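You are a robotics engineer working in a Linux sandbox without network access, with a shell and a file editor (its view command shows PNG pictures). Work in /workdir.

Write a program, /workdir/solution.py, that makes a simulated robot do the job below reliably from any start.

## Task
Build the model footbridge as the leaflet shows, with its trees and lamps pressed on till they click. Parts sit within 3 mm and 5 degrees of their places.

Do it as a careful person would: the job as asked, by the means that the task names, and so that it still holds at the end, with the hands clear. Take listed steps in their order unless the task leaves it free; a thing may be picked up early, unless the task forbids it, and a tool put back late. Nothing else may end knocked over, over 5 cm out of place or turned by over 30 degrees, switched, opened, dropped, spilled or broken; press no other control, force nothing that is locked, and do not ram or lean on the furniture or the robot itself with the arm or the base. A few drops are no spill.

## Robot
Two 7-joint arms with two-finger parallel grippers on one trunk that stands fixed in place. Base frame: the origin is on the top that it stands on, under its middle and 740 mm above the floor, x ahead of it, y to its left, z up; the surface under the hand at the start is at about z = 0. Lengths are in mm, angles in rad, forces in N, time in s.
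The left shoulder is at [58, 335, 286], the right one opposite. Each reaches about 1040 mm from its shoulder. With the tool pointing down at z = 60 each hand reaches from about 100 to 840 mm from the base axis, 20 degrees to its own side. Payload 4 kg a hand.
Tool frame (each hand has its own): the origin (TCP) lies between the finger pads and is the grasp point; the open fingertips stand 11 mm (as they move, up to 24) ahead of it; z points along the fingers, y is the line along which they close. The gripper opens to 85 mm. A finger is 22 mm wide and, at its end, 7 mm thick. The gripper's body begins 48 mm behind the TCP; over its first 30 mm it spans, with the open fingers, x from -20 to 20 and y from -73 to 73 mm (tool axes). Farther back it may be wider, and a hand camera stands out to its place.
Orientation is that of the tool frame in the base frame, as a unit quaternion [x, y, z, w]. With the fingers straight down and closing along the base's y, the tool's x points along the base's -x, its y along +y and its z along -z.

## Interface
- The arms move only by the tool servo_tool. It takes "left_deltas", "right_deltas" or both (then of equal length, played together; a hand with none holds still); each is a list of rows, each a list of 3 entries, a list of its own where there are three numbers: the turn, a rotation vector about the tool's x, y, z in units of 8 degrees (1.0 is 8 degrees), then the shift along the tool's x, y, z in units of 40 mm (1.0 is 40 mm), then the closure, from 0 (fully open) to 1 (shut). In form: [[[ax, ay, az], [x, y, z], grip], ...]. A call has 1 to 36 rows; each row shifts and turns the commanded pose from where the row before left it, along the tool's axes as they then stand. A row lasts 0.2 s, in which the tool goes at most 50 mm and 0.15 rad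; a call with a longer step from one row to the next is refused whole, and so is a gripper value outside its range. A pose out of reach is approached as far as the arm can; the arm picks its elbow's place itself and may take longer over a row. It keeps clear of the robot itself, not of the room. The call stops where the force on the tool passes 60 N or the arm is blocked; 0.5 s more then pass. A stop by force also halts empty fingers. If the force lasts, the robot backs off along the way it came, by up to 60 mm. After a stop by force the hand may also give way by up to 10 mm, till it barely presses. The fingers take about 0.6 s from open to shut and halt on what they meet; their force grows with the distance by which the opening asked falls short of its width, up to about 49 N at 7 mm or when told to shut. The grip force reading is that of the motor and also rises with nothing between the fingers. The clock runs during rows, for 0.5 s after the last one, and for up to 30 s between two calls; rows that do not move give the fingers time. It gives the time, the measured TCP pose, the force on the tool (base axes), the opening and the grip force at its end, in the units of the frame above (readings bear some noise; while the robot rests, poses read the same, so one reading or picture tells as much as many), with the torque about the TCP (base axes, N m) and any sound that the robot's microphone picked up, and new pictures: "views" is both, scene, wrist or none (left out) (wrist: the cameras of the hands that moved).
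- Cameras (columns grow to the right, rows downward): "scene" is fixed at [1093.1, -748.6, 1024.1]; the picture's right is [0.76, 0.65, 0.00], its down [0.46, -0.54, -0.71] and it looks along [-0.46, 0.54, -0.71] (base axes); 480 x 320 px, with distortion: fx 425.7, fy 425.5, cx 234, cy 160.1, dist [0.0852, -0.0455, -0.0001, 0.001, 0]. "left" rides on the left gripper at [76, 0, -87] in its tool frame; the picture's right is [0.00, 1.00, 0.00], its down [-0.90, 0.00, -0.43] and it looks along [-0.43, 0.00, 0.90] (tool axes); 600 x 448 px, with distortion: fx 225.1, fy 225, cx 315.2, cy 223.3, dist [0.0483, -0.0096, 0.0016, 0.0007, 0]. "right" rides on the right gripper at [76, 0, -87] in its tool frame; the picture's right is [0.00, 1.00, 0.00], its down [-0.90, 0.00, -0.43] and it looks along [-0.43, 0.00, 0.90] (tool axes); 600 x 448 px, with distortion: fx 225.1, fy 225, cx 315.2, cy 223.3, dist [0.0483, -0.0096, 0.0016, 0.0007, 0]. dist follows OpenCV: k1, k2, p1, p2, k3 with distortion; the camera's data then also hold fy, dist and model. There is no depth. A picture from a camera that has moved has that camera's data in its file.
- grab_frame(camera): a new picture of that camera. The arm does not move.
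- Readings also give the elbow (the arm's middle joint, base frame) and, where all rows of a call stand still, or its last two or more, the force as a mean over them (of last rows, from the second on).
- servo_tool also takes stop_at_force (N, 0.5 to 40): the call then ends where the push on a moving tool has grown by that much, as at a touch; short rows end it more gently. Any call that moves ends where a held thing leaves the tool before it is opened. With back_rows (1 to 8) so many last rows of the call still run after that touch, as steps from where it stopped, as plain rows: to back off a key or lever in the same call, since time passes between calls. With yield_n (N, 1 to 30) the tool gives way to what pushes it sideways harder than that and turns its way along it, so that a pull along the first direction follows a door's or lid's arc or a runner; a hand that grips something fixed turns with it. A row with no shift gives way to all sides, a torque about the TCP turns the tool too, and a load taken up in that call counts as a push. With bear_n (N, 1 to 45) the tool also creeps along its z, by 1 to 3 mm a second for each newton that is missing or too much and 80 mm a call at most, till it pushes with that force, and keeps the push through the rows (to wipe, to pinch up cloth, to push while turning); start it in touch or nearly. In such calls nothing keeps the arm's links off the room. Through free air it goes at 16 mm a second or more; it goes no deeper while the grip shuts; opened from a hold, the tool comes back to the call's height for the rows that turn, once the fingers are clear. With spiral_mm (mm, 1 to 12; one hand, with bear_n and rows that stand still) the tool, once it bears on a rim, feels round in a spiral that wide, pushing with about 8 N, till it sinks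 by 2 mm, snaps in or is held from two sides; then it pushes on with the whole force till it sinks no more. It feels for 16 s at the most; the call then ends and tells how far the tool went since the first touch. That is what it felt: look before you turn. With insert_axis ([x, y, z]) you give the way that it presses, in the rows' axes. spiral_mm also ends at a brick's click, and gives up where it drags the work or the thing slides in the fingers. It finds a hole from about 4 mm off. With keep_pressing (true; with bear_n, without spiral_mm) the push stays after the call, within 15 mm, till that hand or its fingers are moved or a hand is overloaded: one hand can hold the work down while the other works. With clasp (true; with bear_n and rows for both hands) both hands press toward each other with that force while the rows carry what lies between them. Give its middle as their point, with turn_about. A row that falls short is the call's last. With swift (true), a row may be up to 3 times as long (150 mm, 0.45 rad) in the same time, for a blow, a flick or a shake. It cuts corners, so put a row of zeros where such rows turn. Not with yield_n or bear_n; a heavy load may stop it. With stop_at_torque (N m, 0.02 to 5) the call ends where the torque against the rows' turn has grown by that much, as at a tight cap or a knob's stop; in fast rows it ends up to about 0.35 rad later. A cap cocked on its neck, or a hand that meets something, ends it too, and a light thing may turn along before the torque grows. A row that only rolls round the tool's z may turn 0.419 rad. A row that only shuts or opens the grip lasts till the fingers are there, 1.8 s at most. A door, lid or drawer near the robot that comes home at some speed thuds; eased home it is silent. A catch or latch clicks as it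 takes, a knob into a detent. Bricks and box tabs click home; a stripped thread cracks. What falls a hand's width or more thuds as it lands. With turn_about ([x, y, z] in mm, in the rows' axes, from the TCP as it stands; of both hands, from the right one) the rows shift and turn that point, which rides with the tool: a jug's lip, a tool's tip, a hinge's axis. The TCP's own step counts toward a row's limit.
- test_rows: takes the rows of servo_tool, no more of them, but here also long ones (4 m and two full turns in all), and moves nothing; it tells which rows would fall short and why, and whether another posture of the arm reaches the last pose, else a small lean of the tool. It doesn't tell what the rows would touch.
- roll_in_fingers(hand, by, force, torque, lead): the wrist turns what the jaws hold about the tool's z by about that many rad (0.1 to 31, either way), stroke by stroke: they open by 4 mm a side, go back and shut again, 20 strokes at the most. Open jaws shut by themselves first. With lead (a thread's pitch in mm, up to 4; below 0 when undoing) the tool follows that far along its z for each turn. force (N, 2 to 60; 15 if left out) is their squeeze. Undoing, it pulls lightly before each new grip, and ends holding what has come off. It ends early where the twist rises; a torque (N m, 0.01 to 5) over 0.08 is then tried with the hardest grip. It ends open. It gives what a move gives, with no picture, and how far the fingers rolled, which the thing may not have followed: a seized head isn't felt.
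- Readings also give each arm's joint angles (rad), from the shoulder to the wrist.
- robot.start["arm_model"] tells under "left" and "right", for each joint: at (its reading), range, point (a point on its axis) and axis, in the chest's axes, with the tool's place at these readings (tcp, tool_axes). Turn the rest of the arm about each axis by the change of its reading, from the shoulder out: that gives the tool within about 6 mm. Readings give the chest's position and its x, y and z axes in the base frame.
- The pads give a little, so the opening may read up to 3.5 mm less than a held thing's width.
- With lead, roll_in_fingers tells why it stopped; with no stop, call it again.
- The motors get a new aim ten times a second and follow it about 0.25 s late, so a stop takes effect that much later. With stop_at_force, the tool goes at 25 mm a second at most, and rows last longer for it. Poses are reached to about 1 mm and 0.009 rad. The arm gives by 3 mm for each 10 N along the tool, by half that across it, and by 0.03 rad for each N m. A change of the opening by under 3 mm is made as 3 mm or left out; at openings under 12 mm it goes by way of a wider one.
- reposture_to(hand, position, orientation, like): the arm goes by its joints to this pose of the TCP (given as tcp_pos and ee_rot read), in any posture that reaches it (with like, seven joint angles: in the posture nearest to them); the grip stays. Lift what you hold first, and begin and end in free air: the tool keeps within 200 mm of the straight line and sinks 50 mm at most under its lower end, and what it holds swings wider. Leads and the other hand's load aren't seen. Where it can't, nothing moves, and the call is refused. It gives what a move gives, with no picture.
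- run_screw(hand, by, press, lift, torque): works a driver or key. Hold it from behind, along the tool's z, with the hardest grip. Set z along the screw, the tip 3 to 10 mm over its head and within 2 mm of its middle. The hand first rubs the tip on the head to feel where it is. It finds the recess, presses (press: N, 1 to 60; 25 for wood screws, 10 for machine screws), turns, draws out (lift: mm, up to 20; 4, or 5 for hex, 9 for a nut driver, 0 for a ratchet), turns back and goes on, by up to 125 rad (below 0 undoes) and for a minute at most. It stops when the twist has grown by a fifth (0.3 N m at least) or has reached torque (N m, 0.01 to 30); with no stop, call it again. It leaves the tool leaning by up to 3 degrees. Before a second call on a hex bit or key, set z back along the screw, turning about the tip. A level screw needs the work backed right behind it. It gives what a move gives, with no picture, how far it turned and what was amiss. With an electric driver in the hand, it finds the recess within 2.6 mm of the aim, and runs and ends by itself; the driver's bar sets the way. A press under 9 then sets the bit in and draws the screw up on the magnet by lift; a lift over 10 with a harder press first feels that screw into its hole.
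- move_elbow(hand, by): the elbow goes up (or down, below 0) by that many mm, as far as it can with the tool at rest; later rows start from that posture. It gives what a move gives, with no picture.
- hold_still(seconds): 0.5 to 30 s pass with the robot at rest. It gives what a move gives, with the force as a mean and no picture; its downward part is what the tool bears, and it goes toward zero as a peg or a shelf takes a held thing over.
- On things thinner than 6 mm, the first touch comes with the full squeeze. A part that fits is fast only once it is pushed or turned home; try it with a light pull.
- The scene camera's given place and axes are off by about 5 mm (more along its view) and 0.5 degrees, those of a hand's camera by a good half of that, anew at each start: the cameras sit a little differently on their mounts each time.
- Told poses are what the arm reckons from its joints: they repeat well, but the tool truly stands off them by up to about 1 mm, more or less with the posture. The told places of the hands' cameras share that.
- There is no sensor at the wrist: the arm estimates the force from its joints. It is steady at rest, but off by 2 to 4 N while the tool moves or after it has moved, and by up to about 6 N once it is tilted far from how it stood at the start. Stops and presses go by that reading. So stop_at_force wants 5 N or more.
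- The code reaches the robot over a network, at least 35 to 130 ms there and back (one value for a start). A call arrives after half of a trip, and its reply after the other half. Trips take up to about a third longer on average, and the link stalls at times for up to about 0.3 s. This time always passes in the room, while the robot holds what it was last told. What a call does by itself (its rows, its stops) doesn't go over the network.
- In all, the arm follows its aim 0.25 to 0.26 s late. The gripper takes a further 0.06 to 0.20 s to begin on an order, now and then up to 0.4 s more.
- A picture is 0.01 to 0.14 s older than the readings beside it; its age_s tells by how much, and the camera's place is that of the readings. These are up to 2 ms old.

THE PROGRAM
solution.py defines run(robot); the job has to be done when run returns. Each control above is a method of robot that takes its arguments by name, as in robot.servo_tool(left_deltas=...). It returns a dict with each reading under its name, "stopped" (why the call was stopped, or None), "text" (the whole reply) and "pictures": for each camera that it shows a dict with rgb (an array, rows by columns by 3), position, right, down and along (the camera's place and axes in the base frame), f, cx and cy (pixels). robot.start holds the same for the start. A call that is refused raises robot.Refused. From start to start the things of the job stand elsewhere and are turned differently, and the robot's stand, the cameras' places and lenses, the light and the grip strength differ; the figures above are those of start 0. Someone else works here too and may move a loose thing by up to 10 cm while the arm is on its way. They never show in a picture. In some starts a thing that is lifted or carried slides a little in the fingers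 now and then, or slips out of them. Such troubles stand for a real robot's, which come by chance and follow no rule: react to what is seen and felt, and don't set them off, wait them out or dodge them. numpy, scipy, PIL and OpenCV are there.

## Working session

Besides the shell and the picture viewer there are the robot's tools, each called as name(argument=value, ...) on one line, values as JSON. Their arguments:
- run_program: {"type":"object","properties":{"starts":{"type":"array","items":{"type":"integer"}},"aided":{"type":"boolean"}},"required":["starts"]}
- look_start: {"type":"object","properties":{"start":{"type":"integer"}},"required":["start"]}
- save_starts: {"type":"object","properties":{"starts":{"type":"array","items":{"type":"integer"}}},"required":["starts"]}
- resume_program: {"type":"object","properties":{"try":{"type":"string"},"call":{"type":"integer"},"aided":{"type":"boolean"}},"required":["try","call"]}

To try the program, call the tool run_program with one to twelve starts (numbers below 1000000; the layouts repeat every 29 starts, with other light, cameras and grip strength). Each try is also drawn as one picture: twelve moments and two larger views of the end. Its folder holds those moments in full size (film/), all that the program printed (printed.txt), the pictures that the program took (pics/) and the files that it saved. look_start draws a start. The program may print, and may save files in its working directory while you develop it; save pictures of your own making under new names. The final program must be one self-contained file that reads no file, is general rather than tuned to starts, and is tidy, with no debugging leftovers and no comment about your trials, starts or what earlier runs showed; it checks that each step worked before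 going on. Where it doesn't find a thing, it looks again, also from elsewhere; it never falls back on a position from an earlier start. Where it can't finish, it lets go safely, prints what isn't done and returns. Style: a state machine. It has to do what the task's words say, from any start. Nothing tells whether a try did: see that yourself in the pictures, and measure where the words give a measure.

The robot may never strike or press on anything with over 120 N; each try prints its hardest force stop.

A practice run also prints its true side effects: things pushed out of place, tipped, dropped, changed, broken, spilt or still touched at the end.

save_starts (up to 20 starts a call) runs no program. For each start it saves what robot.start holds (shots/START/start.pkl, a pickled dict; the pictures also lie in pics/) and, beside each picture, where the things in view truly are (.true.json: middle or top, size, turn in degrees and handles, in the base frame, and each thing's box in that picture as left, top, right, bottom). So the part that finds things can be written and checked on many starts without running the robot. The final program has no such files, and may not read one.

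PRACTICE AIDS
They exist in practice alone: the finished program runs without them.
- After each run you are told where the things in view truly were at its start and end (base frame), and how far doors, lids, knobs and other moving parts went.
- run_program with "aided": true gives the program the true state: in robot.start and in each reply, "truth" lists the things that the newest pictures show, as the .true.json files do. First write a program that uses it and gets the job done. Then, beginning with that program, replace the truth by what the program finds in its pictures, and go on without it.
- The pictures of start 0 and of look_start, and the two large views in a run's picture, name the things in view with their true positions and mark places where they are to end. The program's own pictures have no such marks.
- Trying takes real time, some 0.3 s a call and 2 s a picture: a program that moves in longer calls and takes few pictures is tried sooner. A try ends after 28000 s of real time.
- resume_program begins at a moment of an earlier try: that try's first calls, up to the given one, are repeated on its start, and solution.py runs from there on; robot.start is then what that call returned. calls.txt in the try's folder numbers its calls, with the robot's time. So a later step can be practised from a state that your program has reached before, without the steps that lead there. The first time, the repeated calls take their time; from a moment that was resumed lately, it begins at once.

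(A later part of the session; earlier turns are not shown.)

```bash
cd /workdir && wc -l src/*.py && cat dev/build.sh && cat src/a_geom.py src/b_kit.py
```

```text
   286 src/a_geom.py
   241 src/b_kit.py
   341 src/c_view.py
   442 src/d_find.py
   192 src/e_arm.py
   359 src/f_plan.py
   445 src/g_job.py
  2306 total
#!/bin/bash
# build.sh [extra dev files]: concatenates the sources into solution.py
cd /workdir; if [ $# = 0 ]; then cat src/*.py | grep -v '#DEV' > solution.py; else cat src/*.py "$@" > solution.py; fi
python3 -c "import ast;ast.parse(open('/workdir/solution.py').read())" && wc -l solution.py
import copy
import heapq
import itertools
from enum import Enum, auto
from functools import cached_property, lru_cache

import cv2
import numpy as np
from scipy.spatial import ConvexHull, cKDTree
from scipy.spatial.transform import Rotation

X, Y, Z = np.eye(3)


# ---------------------------------------------------------------- rigid motions (4 x 4, mm)

def frame(rotation=None, place=(0, 0, 0)):
    pose = np.eye(4)
    if rotation is not None:
        pose[:3, :3] = rotation
    pose[:3, 3] = place
    return pose


def shift(*place):
    return frame(None, place if len(place) == 3 else place[0])


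def turn(axis, degrees):
    return frame(Rotation.from_rotvec(np.radians(degrees) * np.asarray(axis, float)).as_matrix())


def twist(vector):
    """The motion made of a rotation vector and a shift."""
    return frame(cv2.Rodrigues(np.array(vector[:3], float))[0], vector[3:])


def rotvec(rotation):
    return Rotation.from_matrix(rotation[:3, :3]).as_rotvec()


def inverse(pose):
    return frame(pose[:3, :3].T, -pose[:3, :3].T @ pose[:3, 3])


def carry(pose, points):
    return np.asarray(points, float) @ pose[:3, :3].T + pose[:3, 3]


def unit(vector):
    vector = np.asarray(vector, float)
    return vector / np.maximum(np.linalg.norm(vector, axis=-1, keepdims=True), 1e-9)


def angle_between(a, b):
    return float(np.degrees(np.arccos(np.clip(unit(a) @ unit(b), -1, 1))))


def heading(vector):
    return float(np.degrees(np.arctan2(vector[1], vector[0])))


def apart(a, b):
    """Distance (mm) and angle (degrees) between two poses."""
    cosine = (np.sum(a[:3, :3] * b[:3, :3]) - 1) / 2
    return float(np.linalg.norm(a[:3, 3] - b[:3, 3])), float(np.degrees(np.arccos(np.clip(cosine, -1, 1))))


def aligning(a, b):
    """The smallest turn that takes direction a to direction b."""
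    axis = np.cross(unit(a), unit(b))
    if np.linalg.norm(axis) < 1e-6:
        axis = np.cross(a, X if abs(unit(a)[0]) < 0.9 else Y)
    return turn(unit(axis), angle_between(a, b))


def blend(a, b, share):
    """The pose that lies a share of the way from a to b."""
    step = inverse(a) @ b
    return a @ twist(share * np.concatenate([rotvec(step), step[:3, 3]]))


# ---------------------------------------------------------------- shapes

class Piece:
    """A convex body of one paint."""

    def __init__(self, corners, paint=None):
        corners = np.asarray(corners, float)
        hull = ConvexHull(corners)
        planes = np.unique(np.round(hull.equations, 5), axis=0)
        self.corners = corners[hull.vertices]
        self.normals, self.offsets = planes[:, :3], planes[:, 3]
        self.facets = np.hstack([corners[hull.simplices].reshape(-1, 9), hull.equations[:, :3]])
        self.middle = (corners.min(0) + corners.max(0)) / 2
        self.radius = np.linalg.norm(corners - self.middle, axis=1).max()
        self.paint = paint

    def distance(self, points):
        """Distance to the farthest face plane: below zero inside."""
        return (points @ self.normals.T + self.offsets).max(1)

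    def hides(self, points, eye, grown):
        """Whether the piece, grown by a margin, lies between each point and the eye."""
        start = points @ self.normals.T + self.offsets - grown
        rate = self.normals @ eye + self.offsets - grown - start
        rate[np.abs(rate) < 1e-9] = 1e-9
        crossing = -start / rate
        enter = np.where(rate < 0, crossing, 0).max(1)
        leave = np.where(rate > 0, crossing, 1).min(1)
        return enter < leave


class Shape:
    """A union of convex pieces, with samples of the edges and faces that show in a picture."""

    def __init__(self, paint=None, step=2.0):
        self.paint, self.step = paint, step
        self.pieces, self.creases, self.lines, self.rings, self.bends = [], [], [], [], []

    def painted(self, paint):
        """Sets the paint of the pieces that are added from here on."""
        self.paint = paint
        return self

    def samples(self, a, b):
        count = max(1, int(round(np.linalg.norm(b - a) / self.step)))
        points = a + np.outer((np.arange(count) + 0.5) / count, b - a)
        return np.hstack([points, np.tile(unit(b - a), (count, 1))])

    def solid(self, corners):
        self.pieces.append(Piece(corners, self.paint))
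        return self

    def prism(self, outline, y0, y1, edges=True):
        """A convex outline in x and z, drawn out along y."""
        near = np.array([[x, y0, z] for x, z in outline], float)
        far = near + (y1 - y0) * Y
        for i in range(len(near) if edges else 0):
            self.creases += [self.samples(near[i - 1], near[i]), self.samples(far[i - 1], far[i]),
                             self.samples(near[i], far[i])]
        return self.solid(np.vstack([near, far]))

    def box(self, x0, x1, y0, y1, z0, z1, edges=True):
        return self.prism([(x0, z0), (x1, z0), (x1, z1), (x0, z1)], y0, y1, edges)

    def bar(self, a, b, breadth, thickness):
        """A strut between two points in x and z."""
        a, b = np.array(a, float), np.array(b, float)
        side = unit([a[1] - b[1], b[0] - a[0]]) * breadth / 2
        return self.prism([a - side, b - side, b + side, a + side], -thickness / 2, thickness / 2)

    def lathe(self, profile, x=0.0, y=0.0, rims=(), sides=12):
        """A convex body of revolution about an upright axis; the profile lists (radius, z)."""
        slopes = [unit([z1 - z0, r0 - r1]) for (r0, z0), (r1, z1) in zip(profile, profile[1:])]
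        for (r0, z0), (r1, z1), slope in zip(profile, profile[1:], slopes):
            count = max(1, int(round(np.hypot(r1 - r0, z1 - z0) / min(self.step, 1.5))))
            for t in (np.arange(count) + 0.5) / count:
                self.rings.append([x, y, z0 + t * (z1 - z0), r0 + t * (r1 - r0), *slope])
        for i, (radius, z) in enumerate(profile):
            if i in rims:
                self.circle(x, y, z, radius)
            elif 0 < i < len(slopes):
                rim = self.circle(x, y, z, radius).lines.pop()
                self.bends += list(np.hstack([rim] + [np.cross(rim[:, 3:], Z) * out + up * Z for out, up in slopes[i - 1:i + 1]]))
        angles = np.arange(sides) * 2 * np.pi / sides
        return self.solid([[x + r * np.cos(a), y + r * np.sin(a), z] for r, z in profile for a in angles])

    def peg(self, x, y, z, radius, height):
        return self.lathe([(radius, z), (radius, z + height - 2), (radius - 1, z + height)], x, y, (2,), 6)

    def circle(self, x, y, z, radius):
        count = max(12, int(2 * np.pi * radius / min(self.step, 1.2)))
        angles = np.arange(count) * 2 * np.pi / count
        cos, sin, zero = np.cos(angles), np.sin(angles), np.zeros(count)
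        self.lines.append(np.stack([x + radius * cos, y + radius * sin, z + zero, -sin, cos, zero], 1))
        return self

    def line(self, corners):
        corners = np.array(corners, float)
        self.lines += [self.samples(a, b) for a, b in zip(corners, corners[1:])]
        return self

    def rectangle(self, x0, x1, y0, y1, z):
        return self.line([(x0, y0, z), (x1, y0, z), (x1, y1, z), (x0, y1, z), (x0, y0, z)])

    def finish(self):
        """Drops the seams between pieces and gathers the samples."""
        self.corners = np.vstack([piece.corners for piece in self.pieces])
        self.normals = np.vstack([piece.normals for piece in self.pieces])
        self.offsets = np.concatenate([piece.offsets for piece in self.pieces])
        self.first_corners = np.cumsum([0] + [len(piece.corners) for piece in self.pieces[:-1]])
        self.first_planes = np.cumsum([0] + [len(piece.offsets) for piece in self.pieces[:-1]])
        self.middle = (self.corners.min(0) + self.corners.max(0)) / 2
        self.radius = np.linalg.norm(self.corners - self.middle, axis=1).max()
        edges = list(self.lines)
        if self.creases:
            creases = np.vstack(self.creases)
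            points, along = creases[:, :3], creases[:, 3:]
            first = unit(np.cross(along, [0.31, 0.57, 0.76]))
            second = np.cross(along, first)
            filled = sum(self.distance(points + 0.1 * (np.cos(a) * first + np.sin(a) * second)) < 0
                         for a in np.arange(16) * np.pi / 8 + 0.05)
            edges.append(creases[(filled < 7) | ((filled > 9) & (filled < 14))])
        edges = np.vstack(edges) if edges else np.zeros((0, 6))
        self.edges = edges[self.distance(edges[:, :3]) > -0.1]
        self.rings, self.bends = np.reshape(self.rings, (-1, 6)), np.reshape(self.bends, (-1, 12))
        return self

    @cached_property
    def skin(self):
        """Evenly spread points of the painted surface, with their normals and paints."""
        painted = [piece for piece in self.pieces if piece.paint]
        facets = np.vstack([piece.facets for piece in painted])
        paints = np.concatenate([[piece.paint] * len(piece.facets) for piece in painted])
        a, b, c, normals = np.split(facets, 4, 1)
        areas = np.linalg.norm(np.cross(b - a, c - a), axis=1)
        random = np.random.default_rng(0)
        chosen = random.choice(len(areas), 8000, p=areas / areas.sum())
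        low, high = np.sort(random.random((2, len(chosen), 1)), 0)
        points = a[chosen] * low + b[chosen] * (high - low) + c[chosen] * (1 - high)
        outside = self.distance(points + 0.2 * normals[chosen]) > 0.1
        points, chosen = points[outside], chosen[outside]
        marks = np.hstack([points, 0.15 * self.radius * normals[chosen]])
        kept, nearest = [], np.full(len(points), np.inf)
        for _ in range(160):
            kept.append(nearest.argmax())
            nearest = np.minimum(nearest, np.linalg.norm(marks - marks[kept[-1]], axis=1))
        cells = cKDTree(marks[kept]).query(marks)[1]
        middles = [np.mean(marks[cells == i], 0) for i in range(len(kept))]
        kept = cKDTree(marks).query(middles)[1]
        shares = np.bincount(cells) / len(cells)
        return points[kept], normals[chosen[kept]] * shares[:, None], paints[chosen[kept]]

    def distance(self, points):
        return np.maximum.reduceat(points @ self.normals.T + self.offsets, self.first_planes, 1).min(1)

    def parted_from(self, other, pose):
        """For each pair of pieces, how far a face of this shape parts them; pose is the other's in this frame."""
        heights = self.normals @ carry(pose, other.corners).T + self.offsets[:, None]
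        return np.maximum.reduceat(np.minimum.reduceat(heights, other.first_corners, 1), self.first_planes, 0)

    def hides(self, points, eye, grown):
        hidden = np.zeros(len(points), bool)
        rays = unit(points - eye)
        for piece in self.pieces:
            to_piece = piece.middle - eye
            near = ~hidden & (to_piece @ to_piece - (rays @ to_piece) ** 2 < (piece.radius + 2 * abs(grown)) ** 2)
            if near.any():
                hidden[near] = piece.hides(points[near], eye, grown)
        return hidden

    def outline(self, eye):
        """Points and directions of the edges and round flanks that are seen from the eye."""
        below, above = (np.sum(self.bends[:, i:i + 3] * (eye - self.bends[:, :3]), 1) for i in (6, 9))
        found = [self.edges, self.bends[below * above < 0, :6]]
        if len(self.rings):
            x, y, z, radius, outward, upward = self.rings.T
            cosine = (radius * outward - upward * (eye[2] - z)) / (outward * np.hypot(eye[0] - x, eye[1] - y) + 1e-9)
            for sign in (-1, 1):
                angle = np.arctan2(eye[1] - y, eye[0] - x) + sign * np.arccos(np.clip(cosine, -1, 1))
                cos, sin = np.cos(angle), np.sin(angle)
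                points = np.stack([x + radius * cos, y + radius * sin, z], 1)
                normals = np.stack([outward * cos, outward * sin, upward], 1)
                found.append(np.hstack([points, unit(np.cross(normals, points - eye))])[np.abs(cosine) < 0.98])
        found = np.vstack(found)
        found = found[~self.hides(found[:, :3], eye, -0.06)]
        return found[:, :3], found[:, 3:]


def gap(shape, pose, others, most=30.0):
    """A lower bound on the distance from a placed shape to other placed shapes, up to a limit."""
    middle, back = carry(pose, shape.middle), inverse(pose)
    for other, other_pose in others:
        if np.linalg.norm(carry(other_pose, other.middle) - middle) < shape.radius + other.radius + most:
            between = back @ other_pose
            parted = shape.parted_from(other, between)
            if parted.min() < most:
                most = min(most, np.maximum(parted, other.parted_from(shape, inverse(between)).T).min())
    return most


def overlap(shape, pose, others):
    """How deep the surface of a placed shape reaches into other placed shapes."""
    points = carry(pose, np.vstack([shape.skin[0], shape.corners]))
    return max([-other.distance(carry(inverse(other_pose), points)).min() for other, other_pose in others] + [0])


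# ---------------------------------------------------------------- the hand

def fingertip(width):
    """How far the fingertips stand ahead of the TCP at an opening."""
    return -33 + np.sqrt(57.5 ** 2 - (width / 2 - 5.7) ** 2)


@lru_cache(maxsize=None)
def gripper_shape(width, whole=False):
    """The fingers and the palm in the tool frame; whole adds the camera and the wrist."""
    shape = Shape()
    half, tip = width / 2, fingertip(width)
    knuckle = 68 - 0.11 * (85 - width), -87 + 0.39 * (85 - width)
    links = [(11, [(half, tip), (half + 7.5, tip), (half + 7.5, tip - 38), (half, tip - 38)]),
             (8, [(half + 7.7, tip - 5), (half + 13, tip - 20), (half + 15, tip - 48), (half + 2, tip - 48)]),
             (19.5, [(half + 2, tip - 39), (half + 13, tip - 39), (half + 15, tip - 46), (half + 1, tip - 46),
                     (6, -78), (20, -84)]),
             (14, [(half + 8, tip - 42), (half + 31, tip - 46), (half + 33, tip - 54), (half + 8, tip - 54)]),
             (14, [(half + 19, tip - 48), (half + 32, tip - 48), knuckle, (knuckle[0], knuckle[1] - 8), (25, -90)])]
    for (reach, outline), sign in itertools.product(links, (-1, 1)):
        shape.solid([[x, sign * y, z] for x in (-reach, reach) for y, z in outline])
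    shape.lathe([(38, -92), (38, -78), (30, -58)])
    if whole:
        shape.lathe([(50, -360), (50, -140), (42, -92)]).box(40, 102, -24, 24, -128, -72, edges=False)
    return shape.finish()


# ---------------------------------------------------------------- the kit

TABLE_TOP, BOARD_TOP, GROUND = 0.0, 12.0, 28.0
SLOT_DEPTH, TRUSS_PEG = 11.0, 70.0
LEAFLET_RIDGE = (-130, -210, 278), (-130, 210, 278)


def table_shape():
    return Shape().box(-1500, 1500, -1500, 1500, -50, 0, edges=False).finish()


def robot_shape():
    """The robot's post and the pedestals of its arms."""
    shape = Shape().lathe([(45, 0), (45, 600)], sides=8)
    for side in (-1, 1):
        shape.lathe([(48, 0), (48, 340)], 60, 330 * side, sides=8)
    return shape.finish()


def board_shape():
    shape = Shape(None, 6.0).box(-400, 400, -160, 160, -12, 0, edges=False).rectangle(-400, 400, -160, 160, 0)
    for x in (-365, -310):
        shape.box(x - 9, x + 9, -42, 82, 0, 9, edges=False)
    for x in (175, 230, 290, 360):
        shape.lathe([(4, 0), (4, 10)], x, -100, sides=6)
    return shape.finish()


def board_look():
    """The board is known by its rim against the table."""
    shape = Shape()
    for side, (paint, reach, z) in itertools.product((-1, 1), (("board", -30, 0), ("table", 30, -12))):
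        shape.painted(paint).box(-400, 400, side * 160, side * (160 + reach), z - 0.1, z, edges=False)
        shape.box(side * 400, side * (400 + 2 * reach), -160, 160, z - 0.1, z, edges=False)
    return shape.finish()


def leaflet_shape():
    """The leaflet on its stand; its origin is the middle of its lower edge, and it faces along x."""
    shape = Shape(None, 6.0).prism([(-195, 0), (0, 0), (-130, 278), (-145, 278)], -220, 220, edges=False)
    return shape.line([LEAFLET_RIDGE[0], (0, -210, 0), (0, 210, 0), LEAFLET_RIDGE[1]]).finish()


def leaflet_look():
    """The leaflet is known by its lower part against the table."""
    shape, low = Shape("grey"), [(0, 0), (-0.1, 0), (-28, 60)]
    shape.prism(low, -210, 210, edges=False).painted("table").box(0, 25, -210, 210, 0, 0.1, edges=False)
    return shape.prism(low, -270, -210, edges=False).prism(low, 210, 270, edges=False).finish()


def baseboard_shape():
    """The baseboard with its pegs and its print; its top is at z = 0."""
    shape = Shape(None, 3.0).box(-200, 200, -70, 70, -14, 0, edges=False).rectangle(-200, 200, -70, 70, 0)
    shape.painted("water").box(-54, 54, -70, 70, -1, 0, edges=False)
    across = np.linspace(-66, 66, 45)
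    for end, period, phase in ((-1, 20, 0.64), (1, 20.5, 4.92)):
        for bank in (55.9, 69):
            shape.line([(end * bank + 7.2 * np.sin(y / period + phase), y, 0) for y in across])
        shape.line([(end * x, y, 0) for x, y in ((200, -20), (120, -20), (120, 20), (200, 20))]).painted("grass")
        for x0, x1, y0, y1 in ((70, 120, -70, 70), (120, 200, -70, -20), (120, 200, 20, 70)):
            shape.box(end * x0, end * x1, y0, y1, -1, 0, edges=False)
        shape.painted(None)
        for x, y, radius, height in ((105, -17, 3, 10), (105, 17, 3, 10), (137, 0, 3, 8), (165, 0, 3, 8),
                                     (160, 53, 4, 10), (170, -53, 3, 10)):
            shape.peg(end * x, y, 0, radius, height)
    return shape.finish()


def pier_shape():
    shape = Shape("grey", 1.5).box(-15, 15, -29, 29, 0, 36).circle(0, 17, 0, 3.6).circle(0, -17, 0, 3.6)
    return shape.painted(None).peg(0, 0, 36, 3, 12.3).finish()


def deck_shape():
    shape = Shape("wood").box(-125, 125, -29, 29, 0, 15)
    for side in (-1, 1):
        shape.circle(105 * side, 0, 15, 3.6).circle(105 * side, 0, 0, 3.6)
        shape.rectangle(-119.6, 119.6, 18.15 * side, 26.6 * side, 15)
    return shape.finish()


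def stair_shape():
    shape = Shape("wood", 1.5)
    for i in range(6):
        shape.box(10 * i - 30, 30, -17, 17, 8.5 * i, 8.5 * i + 8.5)
    return shape.circle(20, 0, 0, 3.5).circle(-8, 0, 0, 3.5).finish()


def truss_shape():
    shape = Shape("red").box(-118, 118, -3, 3, 2, 17).box(-83, 83, -3, 3, 67, 76)
    shape.box(-116.5, 116.5, -1.5, 1.5, 0, 2, edges=False)
    for x in (-78, -39, 0, 39, 78):
        shape.bar((x, 16), (x, 68), 4, 4)
    for end in (-1, 1):
        shape.bar((115.5 * end, 13), (81 * end, 70), 6, 5.4)
        for x in (0, 39):
            shape.bar(((x - 1) * end, 14), ((x + 40) * end, 70), 3, 3)
    shape.painted(None)
    for x in (-TRUSS_PEG, 0, TRUSS_PEG):
        shape.peg(x, 0, 76, 2, 9.3)
    return shape.finish()


def beam_shape():
    shape = Shape("white", 1.0).box(-7, 7, -29, 29, 0, 9)
    for y, z in itertools.product((-22.3, 22.3), (0, 9)):
        shape.circle(0, y, z, 2.6)
    return shape.finish()


def tree_shape():
    shape = Shape("clay", 1.0).lathe([(11, 0), (11, 11), (4.1, 16)], rims=(0, 1)).lathe([(4, 16), (4, 27.5)], sides=6)
    crown = [(5, 27.3), (12.3, 33), (14.7, 41), (15.2, 51), (15.1, 62), (13, 72), (9.4, 81), (3, 90)]
    return shape.painted("leaf").lathe(crown).finish()


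def lamp_shape():
    shape = Shape("black", 1.0).lathe([(9, 0), (9, 15.8), (3, 22)], rims=(0, 1))
    shape.lathe([(2.6, 22), (2.6, 64.3)], sides=6).lathe([(8, 78), (2, 84)], rims=(0,))
    return shape.painted("glass").lathe([(5, 64.3), (7.4, 78)]).finish()


class Pinch:
    """Where a part may be pinched: a point, the line of closing, the width there, and a cost.

    From pointing down the part's z, the tool may be turned about that line by any of the angles; only at the
    seating ones can the part go into its place.
    """

    def __init__(self, point, axis, width, cost, seating=(-15, 0, 15), angles=range(-180, 180, 15)):
        self.point, self.axis, self.width, self.cost = np.array(point, float), axis, width, cost
        self.seating, self.angles = seating, angles


def strut_pinch(degrees):
    """A truss that lies flat is taken by its middle strut: to stand it up, with the corners of the leaning fingers."""
    cos, sin = np.cos(np.radians(degrees)), np.sin(np.radians(degrees))
    point = 0, np.sign(degrees) * (1.55 - 11 * abs(cos)) - 3 * sin, 52
    return Pinch(point, X, 4, 40, (-45, -30, 30, 45), (degrees,))


class Kind:
    """A sort of thing; rests lists the directions in its own frame that may point up, the proper one first."""

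    def __init__(self, name, shape, rests=(Z,), symmetry=2, pinches=(), look=None):
        self.name, self.shape, self.pinches, self.look = name, shape, pinches, look or shape
        self.rests = [aligning(np.array(up, float), Z) for up in rests]
        self.is_round = symmetry > 2
        self.twins = [turn(Z, 360 * i / symmetry) for i in range(symmetry)]

    def mismatch(self, a, b):
        """Distance and angle between two poses that show the same as soon as they differ by a symmetry."""
        distance = np.linalg.norm(carry(a, self.shape.middle) - carry(b, self.shape.middle))
        if self.is_round:
            return distance, angle_between(a[:3, 2], b[:3, 2])
        return distance, min(apart(a @ twin, b)[1] for twin in self.twins)

    def lowest(self, pose):
        return carry(pose, self.shape.corners)[:, 2].min()


TABLE = table_shape()
ROBOT = robot_shape()
BUMP = Shape().lathe([(60, -400), (60, 15)], sides=8).finish()
LABEL = Shape().box(-386, -274, -156, -138, 0, 0.1, edges=False).finish()
BOARD = Kind("project board", board_shape(), look=board_look())
LEAFLET = Kind("leaflet", leaflet_shape(), symmetry=1, look=leaflet_look())
BASEBOARD = Kind("baseboard", baseboard_shape())
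PIER = Kind("pier", pier_shape(), (Z, X, Y), 2, [Pinch((0, 0, 24), X, 30, 0), Pinch((0, 0, 24), Y, 58, 12)])
DECK = Kind("deck", deck_shape(), (Z, Y, -Z), 2, [Pinch((0, 0, 8.5), Y, 58, 0)])
STAIR = Kind("stair", stair_shape(), (Z, Y, -Y, -X, (0.65, 0, -0.76)), 1,
             [Pinch((x, 0, z), Y, 34, cost) for x, z, cost in ((14, 24, 0), (19, 28, 6), (6, 18, 10))]
             + [Pinch((5 * i, 0, 8.5 * i + 14.3), X, 60 - 10 * i, 50 + abs(i - 2), ()) for i in range(5)])
TRUSS = Kind("truss", truss_shape(), (Z, Y), 2,
             [Pinch((0, 0, 66), Y, 6, 0), *map(strut_pinch, (-135, -90, -45, -30, 30, 45, 90, 135))])
BEAM = Kind("cross beam", beam_shape(), (Z, X), 2, [Pinch((0, 0, 5), Y, 58, 0), Pinch((0, 0, 5), X, 14, 6)]
            + [Pinch((x, 0, z), Y, 58, cost) for x, z, cost in ((6, 5, 15), (-6, 5, 15), (0, 8, 25))])
TREE = Kind("tree", tree_shape(), (Z, X, (1, 0, 0.09)), 24,
            [Pinch((0, 0, 55), Y, 30, 0), Pinch((0, 0, 7), Y, 22, 70, ())])
LAMP = Kind("lamp", lamp_shape(), (Z, X), 24, [Pinch((0, 0, 76), Y, 16, 0), Pinch((0, 0, 14), Y, 18, 50, ())])


class Place:
    """Where a part belongs, in the baseboard's frame, and how deep it sinks onto its pegs or into its slot.

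    holds lists two points at which other parts carry it, each with the place of that part; play is how far it may
    stand off them, along the bridge and across it.
    """

    def __init__(self, kind, pose, depth, holds=(), play=(0.2, 0.2)):
        self.kind, self.pose, self.depth, self.holds, self.play = kind, pose, depth, holds, np.array([*play, 0])
        self.part = None
        self.needs_click, self.has_clicked = kind in (TREE, LAMP), False

    @property
    def is_done(self):
        return self.part is not None and self.has_clicked == self.needs_click


def leaflet_steps():
    """The places of each step of the leaflet, in its order."""
    ends = (1, -1)
    piers = [Place(PIER, shift(105 * end, 0, 0), 10) for end in ends]
    deck = Place(DECK, shift(0, 0, 36), 12, [(pier, carry(pier.pose, (0, 0, 46))) for pier in piers], (0.4, 0.4))
    stairs = [Place(STAIR, shift(157 * end, 0, 0) @ turn(Z, 90 + 90 * end), 8) for end in ends]
    trusses = [Place(TRUSS, shift(0, 22.3 * side, 51 - SLOT_DEPTH), SLOT_DEPTH,
                     [(deck, (100 * end, 22.3 * side, 51)) for end in ends], (0.8, 0.2)) for side in ends]
    beams = [Place(BEAM, shift(x, 0, 127 - SLOT_DEPTH), 10,
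                   [(truss, carry(truss.pose, (x, 0, 83))) for truss in trusses]) for x in (0, TRUSS_PEG, -TRUSS_PEG)]
    trees = [Place(TREE, shift(160 * end, 53, 0), 10) for end in ends]
    lamps = [Place(LAMP, shift(170 * end, -53, 0), 10) for end in ends]
    return [piers, [deck], stairs, trusses, beams, trees, lamps]
```

```bash
cd /workdir && cat src/f_plan.py
```

```text
# ---------------------------------------------------------------- planning

BITES = ((11, 0), (6, 8), (3, 25))
SPREADS, RELEASES = ((9, 0), (5, 10), (3, 30)), ((4, 0), (2.5, 15))
MOST_LEAN = 62
QUICK, PATIENT, BOLD = 1, 4, 10


def lean(tool):
    return angle_between(tool[:3, 2], -Z)


class Grasp:
    """A way to hold a part: its pose in the tool frame and the width between the pads."""

    def __init__(self, kind, held, width, cost, seats):
        self.held, self.width, self.cost, self.seats = held, width, cost, seats
        self.standoff = fingertip(width) - carry(held, kind.shape.corners)[:, 2].min() + 18


def grasps(kind, pose):
    """The ways to pinch a part at this pose that don't lean the tool too far, the cheapest first."""
    found = []
    twins, signs = (kind.twins, (1,)) if kind.is_round else (kind.twins[:1], (1, -1))
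    for pinch in kind.pinches:
        for degrees, twin, sign, (bite, shallow) in itertools.product(pinch.angles, twins, signs, BITES):
            along, across = -turn(pinch.axis, degrees)[:3, 2], sign * pinch.axis
            tool = twin @ frame(np.stack([np.cross(across, along), across, along], 1),
                                pinch.point + (bite - fingertip(pinch.width)) * along)
            leaning = lean(pose @ tool)
            if leaning < MOST_LEAN:
                cost = pinch.cost + shallow + leaning ** 2 / 100
                found.append(Grasp(kind, inverse(tool), pinch.width, cost, degrees in pinch.seating))
    return sorted(found, key=lambda grasp: grasp.cost)


def squared(kind, pose, across):
    """The same pose told the plainest way: a beam or truss right side up, a round part with its y level."""
    if kind is BEAM and pose[2, 2] < -0.5:
        return pose @ shift(2 * kind.shape.middle) @ turn(Y, 180)
    if not kind.is_round:
        return pose @ turn(Z, 180) if kind is TRUSS and pose[2, 1] < -0.5 else pose
    axis = pose[:3, 2]
    level = unit(np.cross(axis, Z) if abs(axis[2]) < 0.95 else across - (across @ axis) * axis)
    return frame(np.stack([np.cross(level, axis), level, axis], 1), pose[:3, 3])


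class Transfer:
    """A planned move of one part: into a place of the model, or without one to a spot on the bench."""

    def __init__(self, part, arm, grasp, spreads, cost, place, end):
        self.part, self.arm, self.grasp, self.cost, self.place, self.end = part, arm, grasp, cost, place, end
        self.opening, self.release = (min(grasp.width + 2 * spread, OPEN) for spread in spreads)
        self.held, self.origin, self.marks, self.tries = grasp.held, part.pose, None, 0
        self.depth = place.depth if place else 0

    def goal(self, world):
        """Where the part is to end; with a place, end only tells which way round."""
        return world.target(self.place) @ self.end if self.place else self.end

    def before(self):
        """The tool's pose from which the open hand moves in on the part."""
        return self.part.pose @ inverse(self.held) @ shift(0, 0, -self.grasp.standoff)

    def hover(self, world, height=14):
        """The tool's pose that holds the part so high over the tips of its pegs."""
        return shift(0, 0, self.depth + height) @ self.goal(world) @ inverse(self.held)

    def offset(self, world):
        """How far the held part is beside its goal, and how high over it."""
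        middle = self.part.kind.shape.middle
        x, y, z = carry(self.arm.tool @ self.held, middle) - carry(self.goal(world), middle)
        return np.hypot(x, y), z


class Planner:
    """Chooses grasps, spots and routes that keep the hands and their loads clear of everything else.

    Its patience tells how many routes it tries. When it is BOLD, the robot judges what the arms can reach.
    """

    def __init__(self, world, arms):
        self.world, self.arms = world, arms
        self.failures, self.patience = [], QUICK

    def fence_in(self):
        """Keeps each arm's links off the leaflet's upper edge, the robot's post and the other arm at its home."""
        for arm, other in itertools.permutations(self.arms):
            lines = ((carry(self.world.leaflet, np.linspace(*LEAFLET_RIDGE, 24)), 0), (np.outer(range(0, 900, 30), Z), 20),
                     (other.chain.links(other.home_joints), 55))
            arm.chain.fence = np.array([[*point, radius] for points, radius in lines for point in points])

    def shun(self, arm, tool):
        """Makes a pose that has failed dearer."""
        self.failures.append((arm, tool))

    def hand_room(self, part, pose, grasp, spreads):
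        """The best spread of the fingers for a grasp of the part at a pose, with its cost; None if there's no room."""
        tool, floors, things = pose @ inverse(grasp.held), self.world.floors(), self.world.things(part)
        shut = gripper_shape(grasp.width, True)
        if gap(shut, tool, floors, 2) < 1.2 or gap(shut, tool, things, 3) < 2:
            return None
        options = []
        for spread, cost in spreads:
            shape = gripper_shape(min(grasp.width + 2 * spread, 85), True)
            ways = [tool @ shift(0, 0, -back) for back in np.linspace(0, grasp.standoff, 4)]
            room = min(gap(shape, way, things, 8) for way in ways)
            if room > 2 and all(gap(shape, way, floors + [(part.kind.shape, pose)], 2) > 1.2 for way in ways):
                options.append((cost + 4 * (8 - room), spread))
                if room > 6:
                    break
        return min(options, default=None)

    def shaft_cost(self, part, pose, grasp):
        """The cost of what a loaded hand would brush on the upright way to or from a pose."""
        things, hand = self.world.things(part), gripper_shape(grasp.width, True)
        lifts = [shift(0, 0, rise) @ pose for rise in (14, 28, 45, 70, 100)]
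        brushed = max(overlap(part.kind.shape, lift, things) for lift in lifts)
        return 10 * brushed + 10 * (3 - min(gap(hand, lift @ inverse(grasp.held), things, 3) for lift in lifts))

    def visit(self, arm, part, pose, grasp, spreads):
        """What it costs an arm to hold the part at a pose: cost, finger spread and wrist angle; or None."""
        tool = pose @ inverse(grasp.held)
        joints = arm.posture_at(tool)
        room = (joints is not None or self.patience == BOLD) and self.hand_room(part, pose, grasp, spreads)
        if not room:
            return None
        ways_out = at_height(shift(0, 0, 30) @ tool, 150), tool @ shift(0, 0, -grasp.standoff)
        if joints is not None and all(arm.chain.follows(joints, sweep(tool, far)) for far in ways_out):
            strain, wrist = 20 * max(0.8 - joints[3], 0), joints[6]
        elif self.patience == BOLD:
            strain, wrist = 30, 0
        else:
            return None
        shunned = sum(other is arm and np.less(apart(tool, failed), (10, 12)).all() for other, failed in self.failures)
        return room[0] + self.shaft_cost(part, pose, grasp) + strain + 25 * shunned, room[1], wrist

    def cheapest(self, offers, leads_on=None):
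        """The best transfer among offers of (least cost, part, arm, grasp, place, end), or None.

        leads_on is asked with the part at the end, and tells whether the job can go on from there.
        """
        queue = sorted((offer[0], number, []) for number, offer in enumerate(offers))
        pickups, dead_ends, blocked = {}, set(), []
        while queue and len(dead_ends) < 20:
            cost, number, visits = heapq.heappop(queue)
            part, arm, grasp, place, end = offers[number][1:]
            if id(end) in dead_ends or blocked.count(arm) > 3 * self.patience or not pickups.get((arm, grasp), True):
                continue
            if len(visits) < 2:
                if (arm, grasp) not in pickups:
                    pickups[arm, grasp] = self.visit(arm, part, part.pose, grasp, SPREADS)
                visit = pickups[arm, grasp]
                if visits:
                    visit = self.visit(arm, part, self.world.target(place) @ end if place else end, grasp, RELEASES)
                if visit:
                    wrist_turn = sum(abs(visit[2] - other[2]) for other in visits)
                    heapq.heappush(queue, (cost + visit[0] + wrist_turn - 1, number, visits + [visit]))
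                continue
            transfer = Transfer(part, arm, grasp, [visit[1] for visit in visits], cost, place, end)
            actual, part.pose = part.pose, end
            goes_on = leads_on is None or leads_on()
            part.pose = actual
            if not goes_on:
                dead_ends.add(id(end))
                continue
            fetch = self.way_to_part(transfer)
            if not fetch:
                pickups[arm, grasp] = None
            elif self.way_to_goal(transfer, fetch):
                return transfer
            blocked.append(arm)
        return None

    def way_to_part(self, transfer):
        """A route from the arm's home to its grasp, or None."""
        arm, tool = transfer.arm, transfer.part.pose @ inverse(transfer.held)
        if self.patience < BOLD:
            return next(self.routes(arm, arm.home_joints, arm.home, transfer.before(), None, 25 * self.patience), None)
        paths = itertools.islice(self.routes(arm, None, arm.home, transfer.before(), None, 100), 4)
        return next(filter(arm.can_run, (path + [tool] for path in paths)), None)

    def way_to_goal(self, transfer, fetch):
        """A route for the held part from where it lies to its goal, or None."""
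        arm, tool, end = transfer.arm, transfer.part.pose @ inverse(transfer.held), transfer.hover(self.world)
        if self.patience < BOLD:
            return next(self.routes(arm, arm.posture_at(tool), tool, end, transfer, 25 * self.patience), None)
        paths = itertools.islice(self.routes(arm, None, tool, end, transfer, 100), 4)
        return next((path for path in paths if arm.can_run(fetch + path)), None)

    def arms_for(self, *points):
        """The arms that may reach all the points, each with a cost that grows with the stretch."""
        stretches = [(arm, max(np.linalg.norm((point - arm.chain.shoulder)[:2]) for point in points)) for arm in self.arms]
        return [(arm, stretch / 50) for arm, stretch in stretches if stretch < 860]

    def seating(self, part, places):
        """The best transfer of a part straight into one of the places."""
        ways = [(grasp.cost + 2 * lean(inverse(grasp.held)) + 6 * (part.kind is STAIR and grasp.held[0, 0] > 0), grasp)
                for grasp in grasps(part.kind, part.pose) if grasp.seats]
        return self.cheapest([(cost + stretch, part, arm, grasp, place, twin) for place in places
                              for arm, stretch in self.arms_for(part.middle, self.world.target(place)[:3, 3])
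                              for cost, grasp in ways for twin in part.kind.twins])

    def spots(self, part, toward):
        """Roomy points on the project board or the baseboard, near the way from a part toward a point."""
        world, reach = self.world, min(part.kind.shape.radius, 32)
        grids = [(world.board, 400, 160, 0), (world.baseboard, 70, 70, 150)]
        spots = [(np.linalg.norm(point - part.middle) / 2 + np.linalg.norm(point - toward) + cost, point)
                 for pose, long, wide, cost in grids
                 for point in carry(pose, list(itertools.product(np.arange(reach + 15 - long, long - reach - 10, 15),
                                                                 np.arange(reach + 15 - wide, wide - reach - 10, 15), [0])))]
        room, obstacles, chosen = Shape().lathe([(reach + 18, 3), (reach + 18, 90)]).finish(), world.obstacles(part), []
        for cost, point in sorted(spots, key=lambda spot: spot[0]):
            if all(np.linalg.norm(point - other) > 55 for _, other in chosen) and gap(room, shift(point), obstacles, 2) > 1:
                chosen.append((cost / 10, point))
                if len(chosen) == 6:
                    break
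        return chosen

    def staging(self, part, toward, rests, leads_on=None):
        """The best transfer of a part to a free spot, where it comes to lie in one of the given ways; a truss, flat."""
        kind, offers = part.kind, []
        spots, ways, obstacles = self.spots(part, toward), grasps(kind, part.pose), self.world.obstacles(part)
        for rest in kind.rests[1:] if kind is TRUSS else rests:
            rest = shift(-carry(rest, kind.shape.middle) * [1, 1, 0] - kind.lowest(rest) * Z) @ rest
            leans = [(grasp, lean(rest @ inverse(grasp.held))) for grasp in ways]
            for (far, point), degrees in itertools.product(spots, range(0, 360, 30)):
                end = shift(point) @ turn(Z, degrees + heading(self.world.baseboard[:3, 0])) @ rest
                if kind.shape.radius < 60 or gap(kind.shape, shift(0, 0, 5) @ end, obstacles, 5) > 4:
                    offers += [(far + stretch + grasp.cost + leaning ** 2 / 100, part, arm, grasp, None, end)
                               for arm, stretch in self.arms_for(part.middle, point)
                               for grasp, leaning in leans if leaning < MOST_LEAN]
        return self.cheapest(offers, leads_on)

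    def first_move(self, part, places, stagings):
        """The first transfer of a way that brings a part into one of the places by so many stagings."""
        if stagings == 0:
            return self.seating(part, places)
        rests = part.kind.rests[:1] if stagings == 1 else part.kind.rests
        return self.staging(part, self.world.target(places[0])[:3, 3], rests,
                            lambda: self.first_move(part, places, stagings - 1))

    def can_take(self, part):
        return any(self.visit(arm, part, part.pose, grasp, SPREADS)
                   for grasp in grasps(part.kind, part.pose) for arm, _ in self.arms_for(part.middle))

    def rescue(self, part):
        """A transfer of a part that the growing bridge would hem in, or None."""
        later = Planner(self.world.foreseen(part.kind), self.arms)
        if later.can_take(part):
            return None
        return self.staging(part, part.middle, part.kind.rests, lambda: later.can_take(part))

    def next_transfer(self, places, patience):
        """A part goes straight in if it can; else it is stood up or brought nearer first."""
        world, self.patience = self.world, patience
        for part in world.loose():
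            part.pose = squared(part.kind, part.pose, world.baseboard[:3, 1])
        parts = world.loose(places[0].kind)
        urgent = next(filter(None, (self.rescue(part) for part in world.loose() if part not in parts)), None)
        for stagings in range(3):
            transfers = [urgent] if urgent else list(filter(None, (self.first_move(part, places, stagings) for part in parts)))
            if transfers:
                return min(transfers, key=lambda transfer: transfer.cost)
        return None

    def making_way(self, part):
        """A transfer that takes the nearest neighbour away from a part that its neighbours hem in, or None."""
        rooms = {other: gap(other.kind.shape, other.pose, [(part.kind.shape, part.pose)], 80)
                 for other in self.world.loose() if other is not part}
        near, cleared = [other for other in sorted(rooms, key=rooms.get) if rooms[other] < 80], copy.copy(self.world)
        cleared.parts = [other for other in cleared.parts if other not in near]
        if not Planner(cleared, self.arms).can_take(part):
            return None
        asides = (self.staging(other, other.middle + 130 * unit((other.middle - part.middle) * [1, 1, 0]), other.kind.rests)
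                  for other in near)
        return next(filter(None, asides), None)

    def dragging(self, part):
        """An arm, the pose of its shut hand on top of a low part, and a shift that frees the part; or None."""
        world, shape, pose, hand = self.world, part.kind.shape, part.pose, gripper_shape(0, True)
        column = part.middle + np.outer(np.arange(20, -20, -0.5), Z)
        top = column[np.argmax(shape.distance(carry(inverse(pose), column)) < 0)]
        for length, degrees in itertools.product((25, 50, 90), range(0, 360, 30)):
            way = length * turn(Z, degrees)[:3, 0]
            moved, steps = Part(part.kind, shift(way) @ pose), [shift(share * way) for share in (0.3, 0.65, 1)]
            after = copy.copy(world)
            after.parts = [moved if other is part else other for other in world.parts]
            if (world.is_on_table(moved.middle) and all(overlap(shape, step @ pose, world.obstacles(part)) < 1 for step in steps)
                    and Planner(after, self.arms).can_take(moved)):
                for (arm, _), side in itertools.product(self.arms_for(top, top + way), range(0, 360, 90)):
                    tool = tool_pose(top + fingertip(0) * Z, side)
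                    if all(gap(hand, step @ tool, world.things(part), 4) > 3 and arm.posture_at(step @ tool) is not None
                           for step in [np.eye(4), *steps]):
                        return arm, tool, way
        return None

    def putting_down(self, transfer):
        """The transfer of a held part to a free spot where it can stand, else back to where it came from; or None."""
        part, arm, shape = transfer.part, transfer.arm, transfer.part.kind.shape
        grasp = Grasp(part.kind, transfer.held, transfer.grasp.width, 0, False)
        upright = frame(transfer.goal(self.world)[:3, :3])
        upright = shift(-carry(upright, shape.middle) * [1, 1, 0] - part.kind.lowest(upright) * Z) @ upright
        spots = [] if part.kind is TRUSS else self.spots(part, part.middle)
        ends = (shift(point) @ turn(Z, degrees) @ upright for degrees in (0, 45, -45, 90, -90, 180) for _, point in spots)
        free = (end for end in ends
                if gap(shape, end, self.world.things(part), 5) > 4 and self.visit(arm, part, end, grasp, RELEASES))
        for end in itertools.chain(free, [transfer.origin]):
            aside = copy.copy(transfer)
            aside.place, aside.end, aside.depth = None, end, 10
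            if any(self.routes(arm, arm.joints, arm.aim, aside.hover(self.world), aside, 25)):
                return aside
        return None

    def way_out(self, arm, pose):
        """Corners drawn by chance that lead from a pose: up, and on toward the arm's easy reach, more upright."""
        random, (tilt, side) = self.world.random, attitude(pose)
        easy = arm.home[:3, 3] * [1, random.uniform(0, 1), 1] + random.normal(0, 70, 3)
        place = [*(pose[:2, 3] + random.random() * (easy - pose[:3, 3])[:2]), random.uniform(200, 380)]
        return [pose, shift(0, 0, 20 + 200 * random.random() ** 3) @ pose,
                twist([*(tilt * random.random() ** 2), *place]) @ tool_pose((0, 0, 0), side + random.normal(0, 20))]

    def routes(self, arm, joints, start, end, transfer, detours):
        """Paths that keep the hand and a transfer's part clear: the lowest arches, then some detours.

        With joints, only those that the arm can follow from that posture are given.
        """
        others = [(other.body[0], other.home) for other in self.arms if other is not arm]
        bumps = [(BUMP, shift(point)) for point in self.world.bumps]
        obstacles = self.world.obstacles(*([transfer.part] if transfer else [])) + others + bumps
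        bodies = [(gripper_shape(85, True), np.eye(4))]
        if transfer:
            bodies = [(gripper_shape(transfer.grasp.width, True), np.eye(4)), (transfer.part.kind.shape, transfer.held)]
        hang = max(pose[2, 3] - carry(pose @ offset, shape.corners)[:, 2].min()
                   for pose in (start, end) for shape, offset in bodies)

        def through(corners, long_way):
            legs = [sweep(a, b, long_way and i == len(corners) // 2 - 1) for i, (a, b) in enumerate(zip(corners, corners[1:]))]
            aloft = (pose for leg in [corners[1:2]] + legs[1:-1] for pose in leg)
            if all(gap(shape, pose @ offset, obstacles, 16) > 15 for pose in aloft for shape, offset in bodies):
                return sum(legs, [])
            return None

        arches = (next(filter(None, (through([start, at_height(start, height), at_height(end, height), end], long_way)
                                     for height in np.arange(hang + (75 if transfer else 125), 420, 15))), None)
                  for long_way in (False, True))
        others = (through(self.way_out(arm, start) + self.way_out(arm, end)[::-1], i % 3 == 2) for i in range(detours))
        return (path for path in itertools.chain(arches, others) if path and (joints is None or arm.chain.follows(joints, path)))

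    def viewpoint(self, arm, point, side, distance):
        """A pose from which the hand's camera, turned to a side, sees a point; None if the arm has none."""
        across = np.cross(unit((point - arm.chain.shoulder) * [1, 1, 0]), Z)
        for farther, leaning in itertools.product((0, 45, 90), (0, 15, 30, -20, -35)):
            pose = shift(point) @ turn(across, leaning) @ tool_pose((distance + farther) * Z, side)
            if gap(arm.body[0], pose, self.world.obstacles(), 25) > 20 and arm.posture_at(pose) is not None:
                return pose
        return None
```

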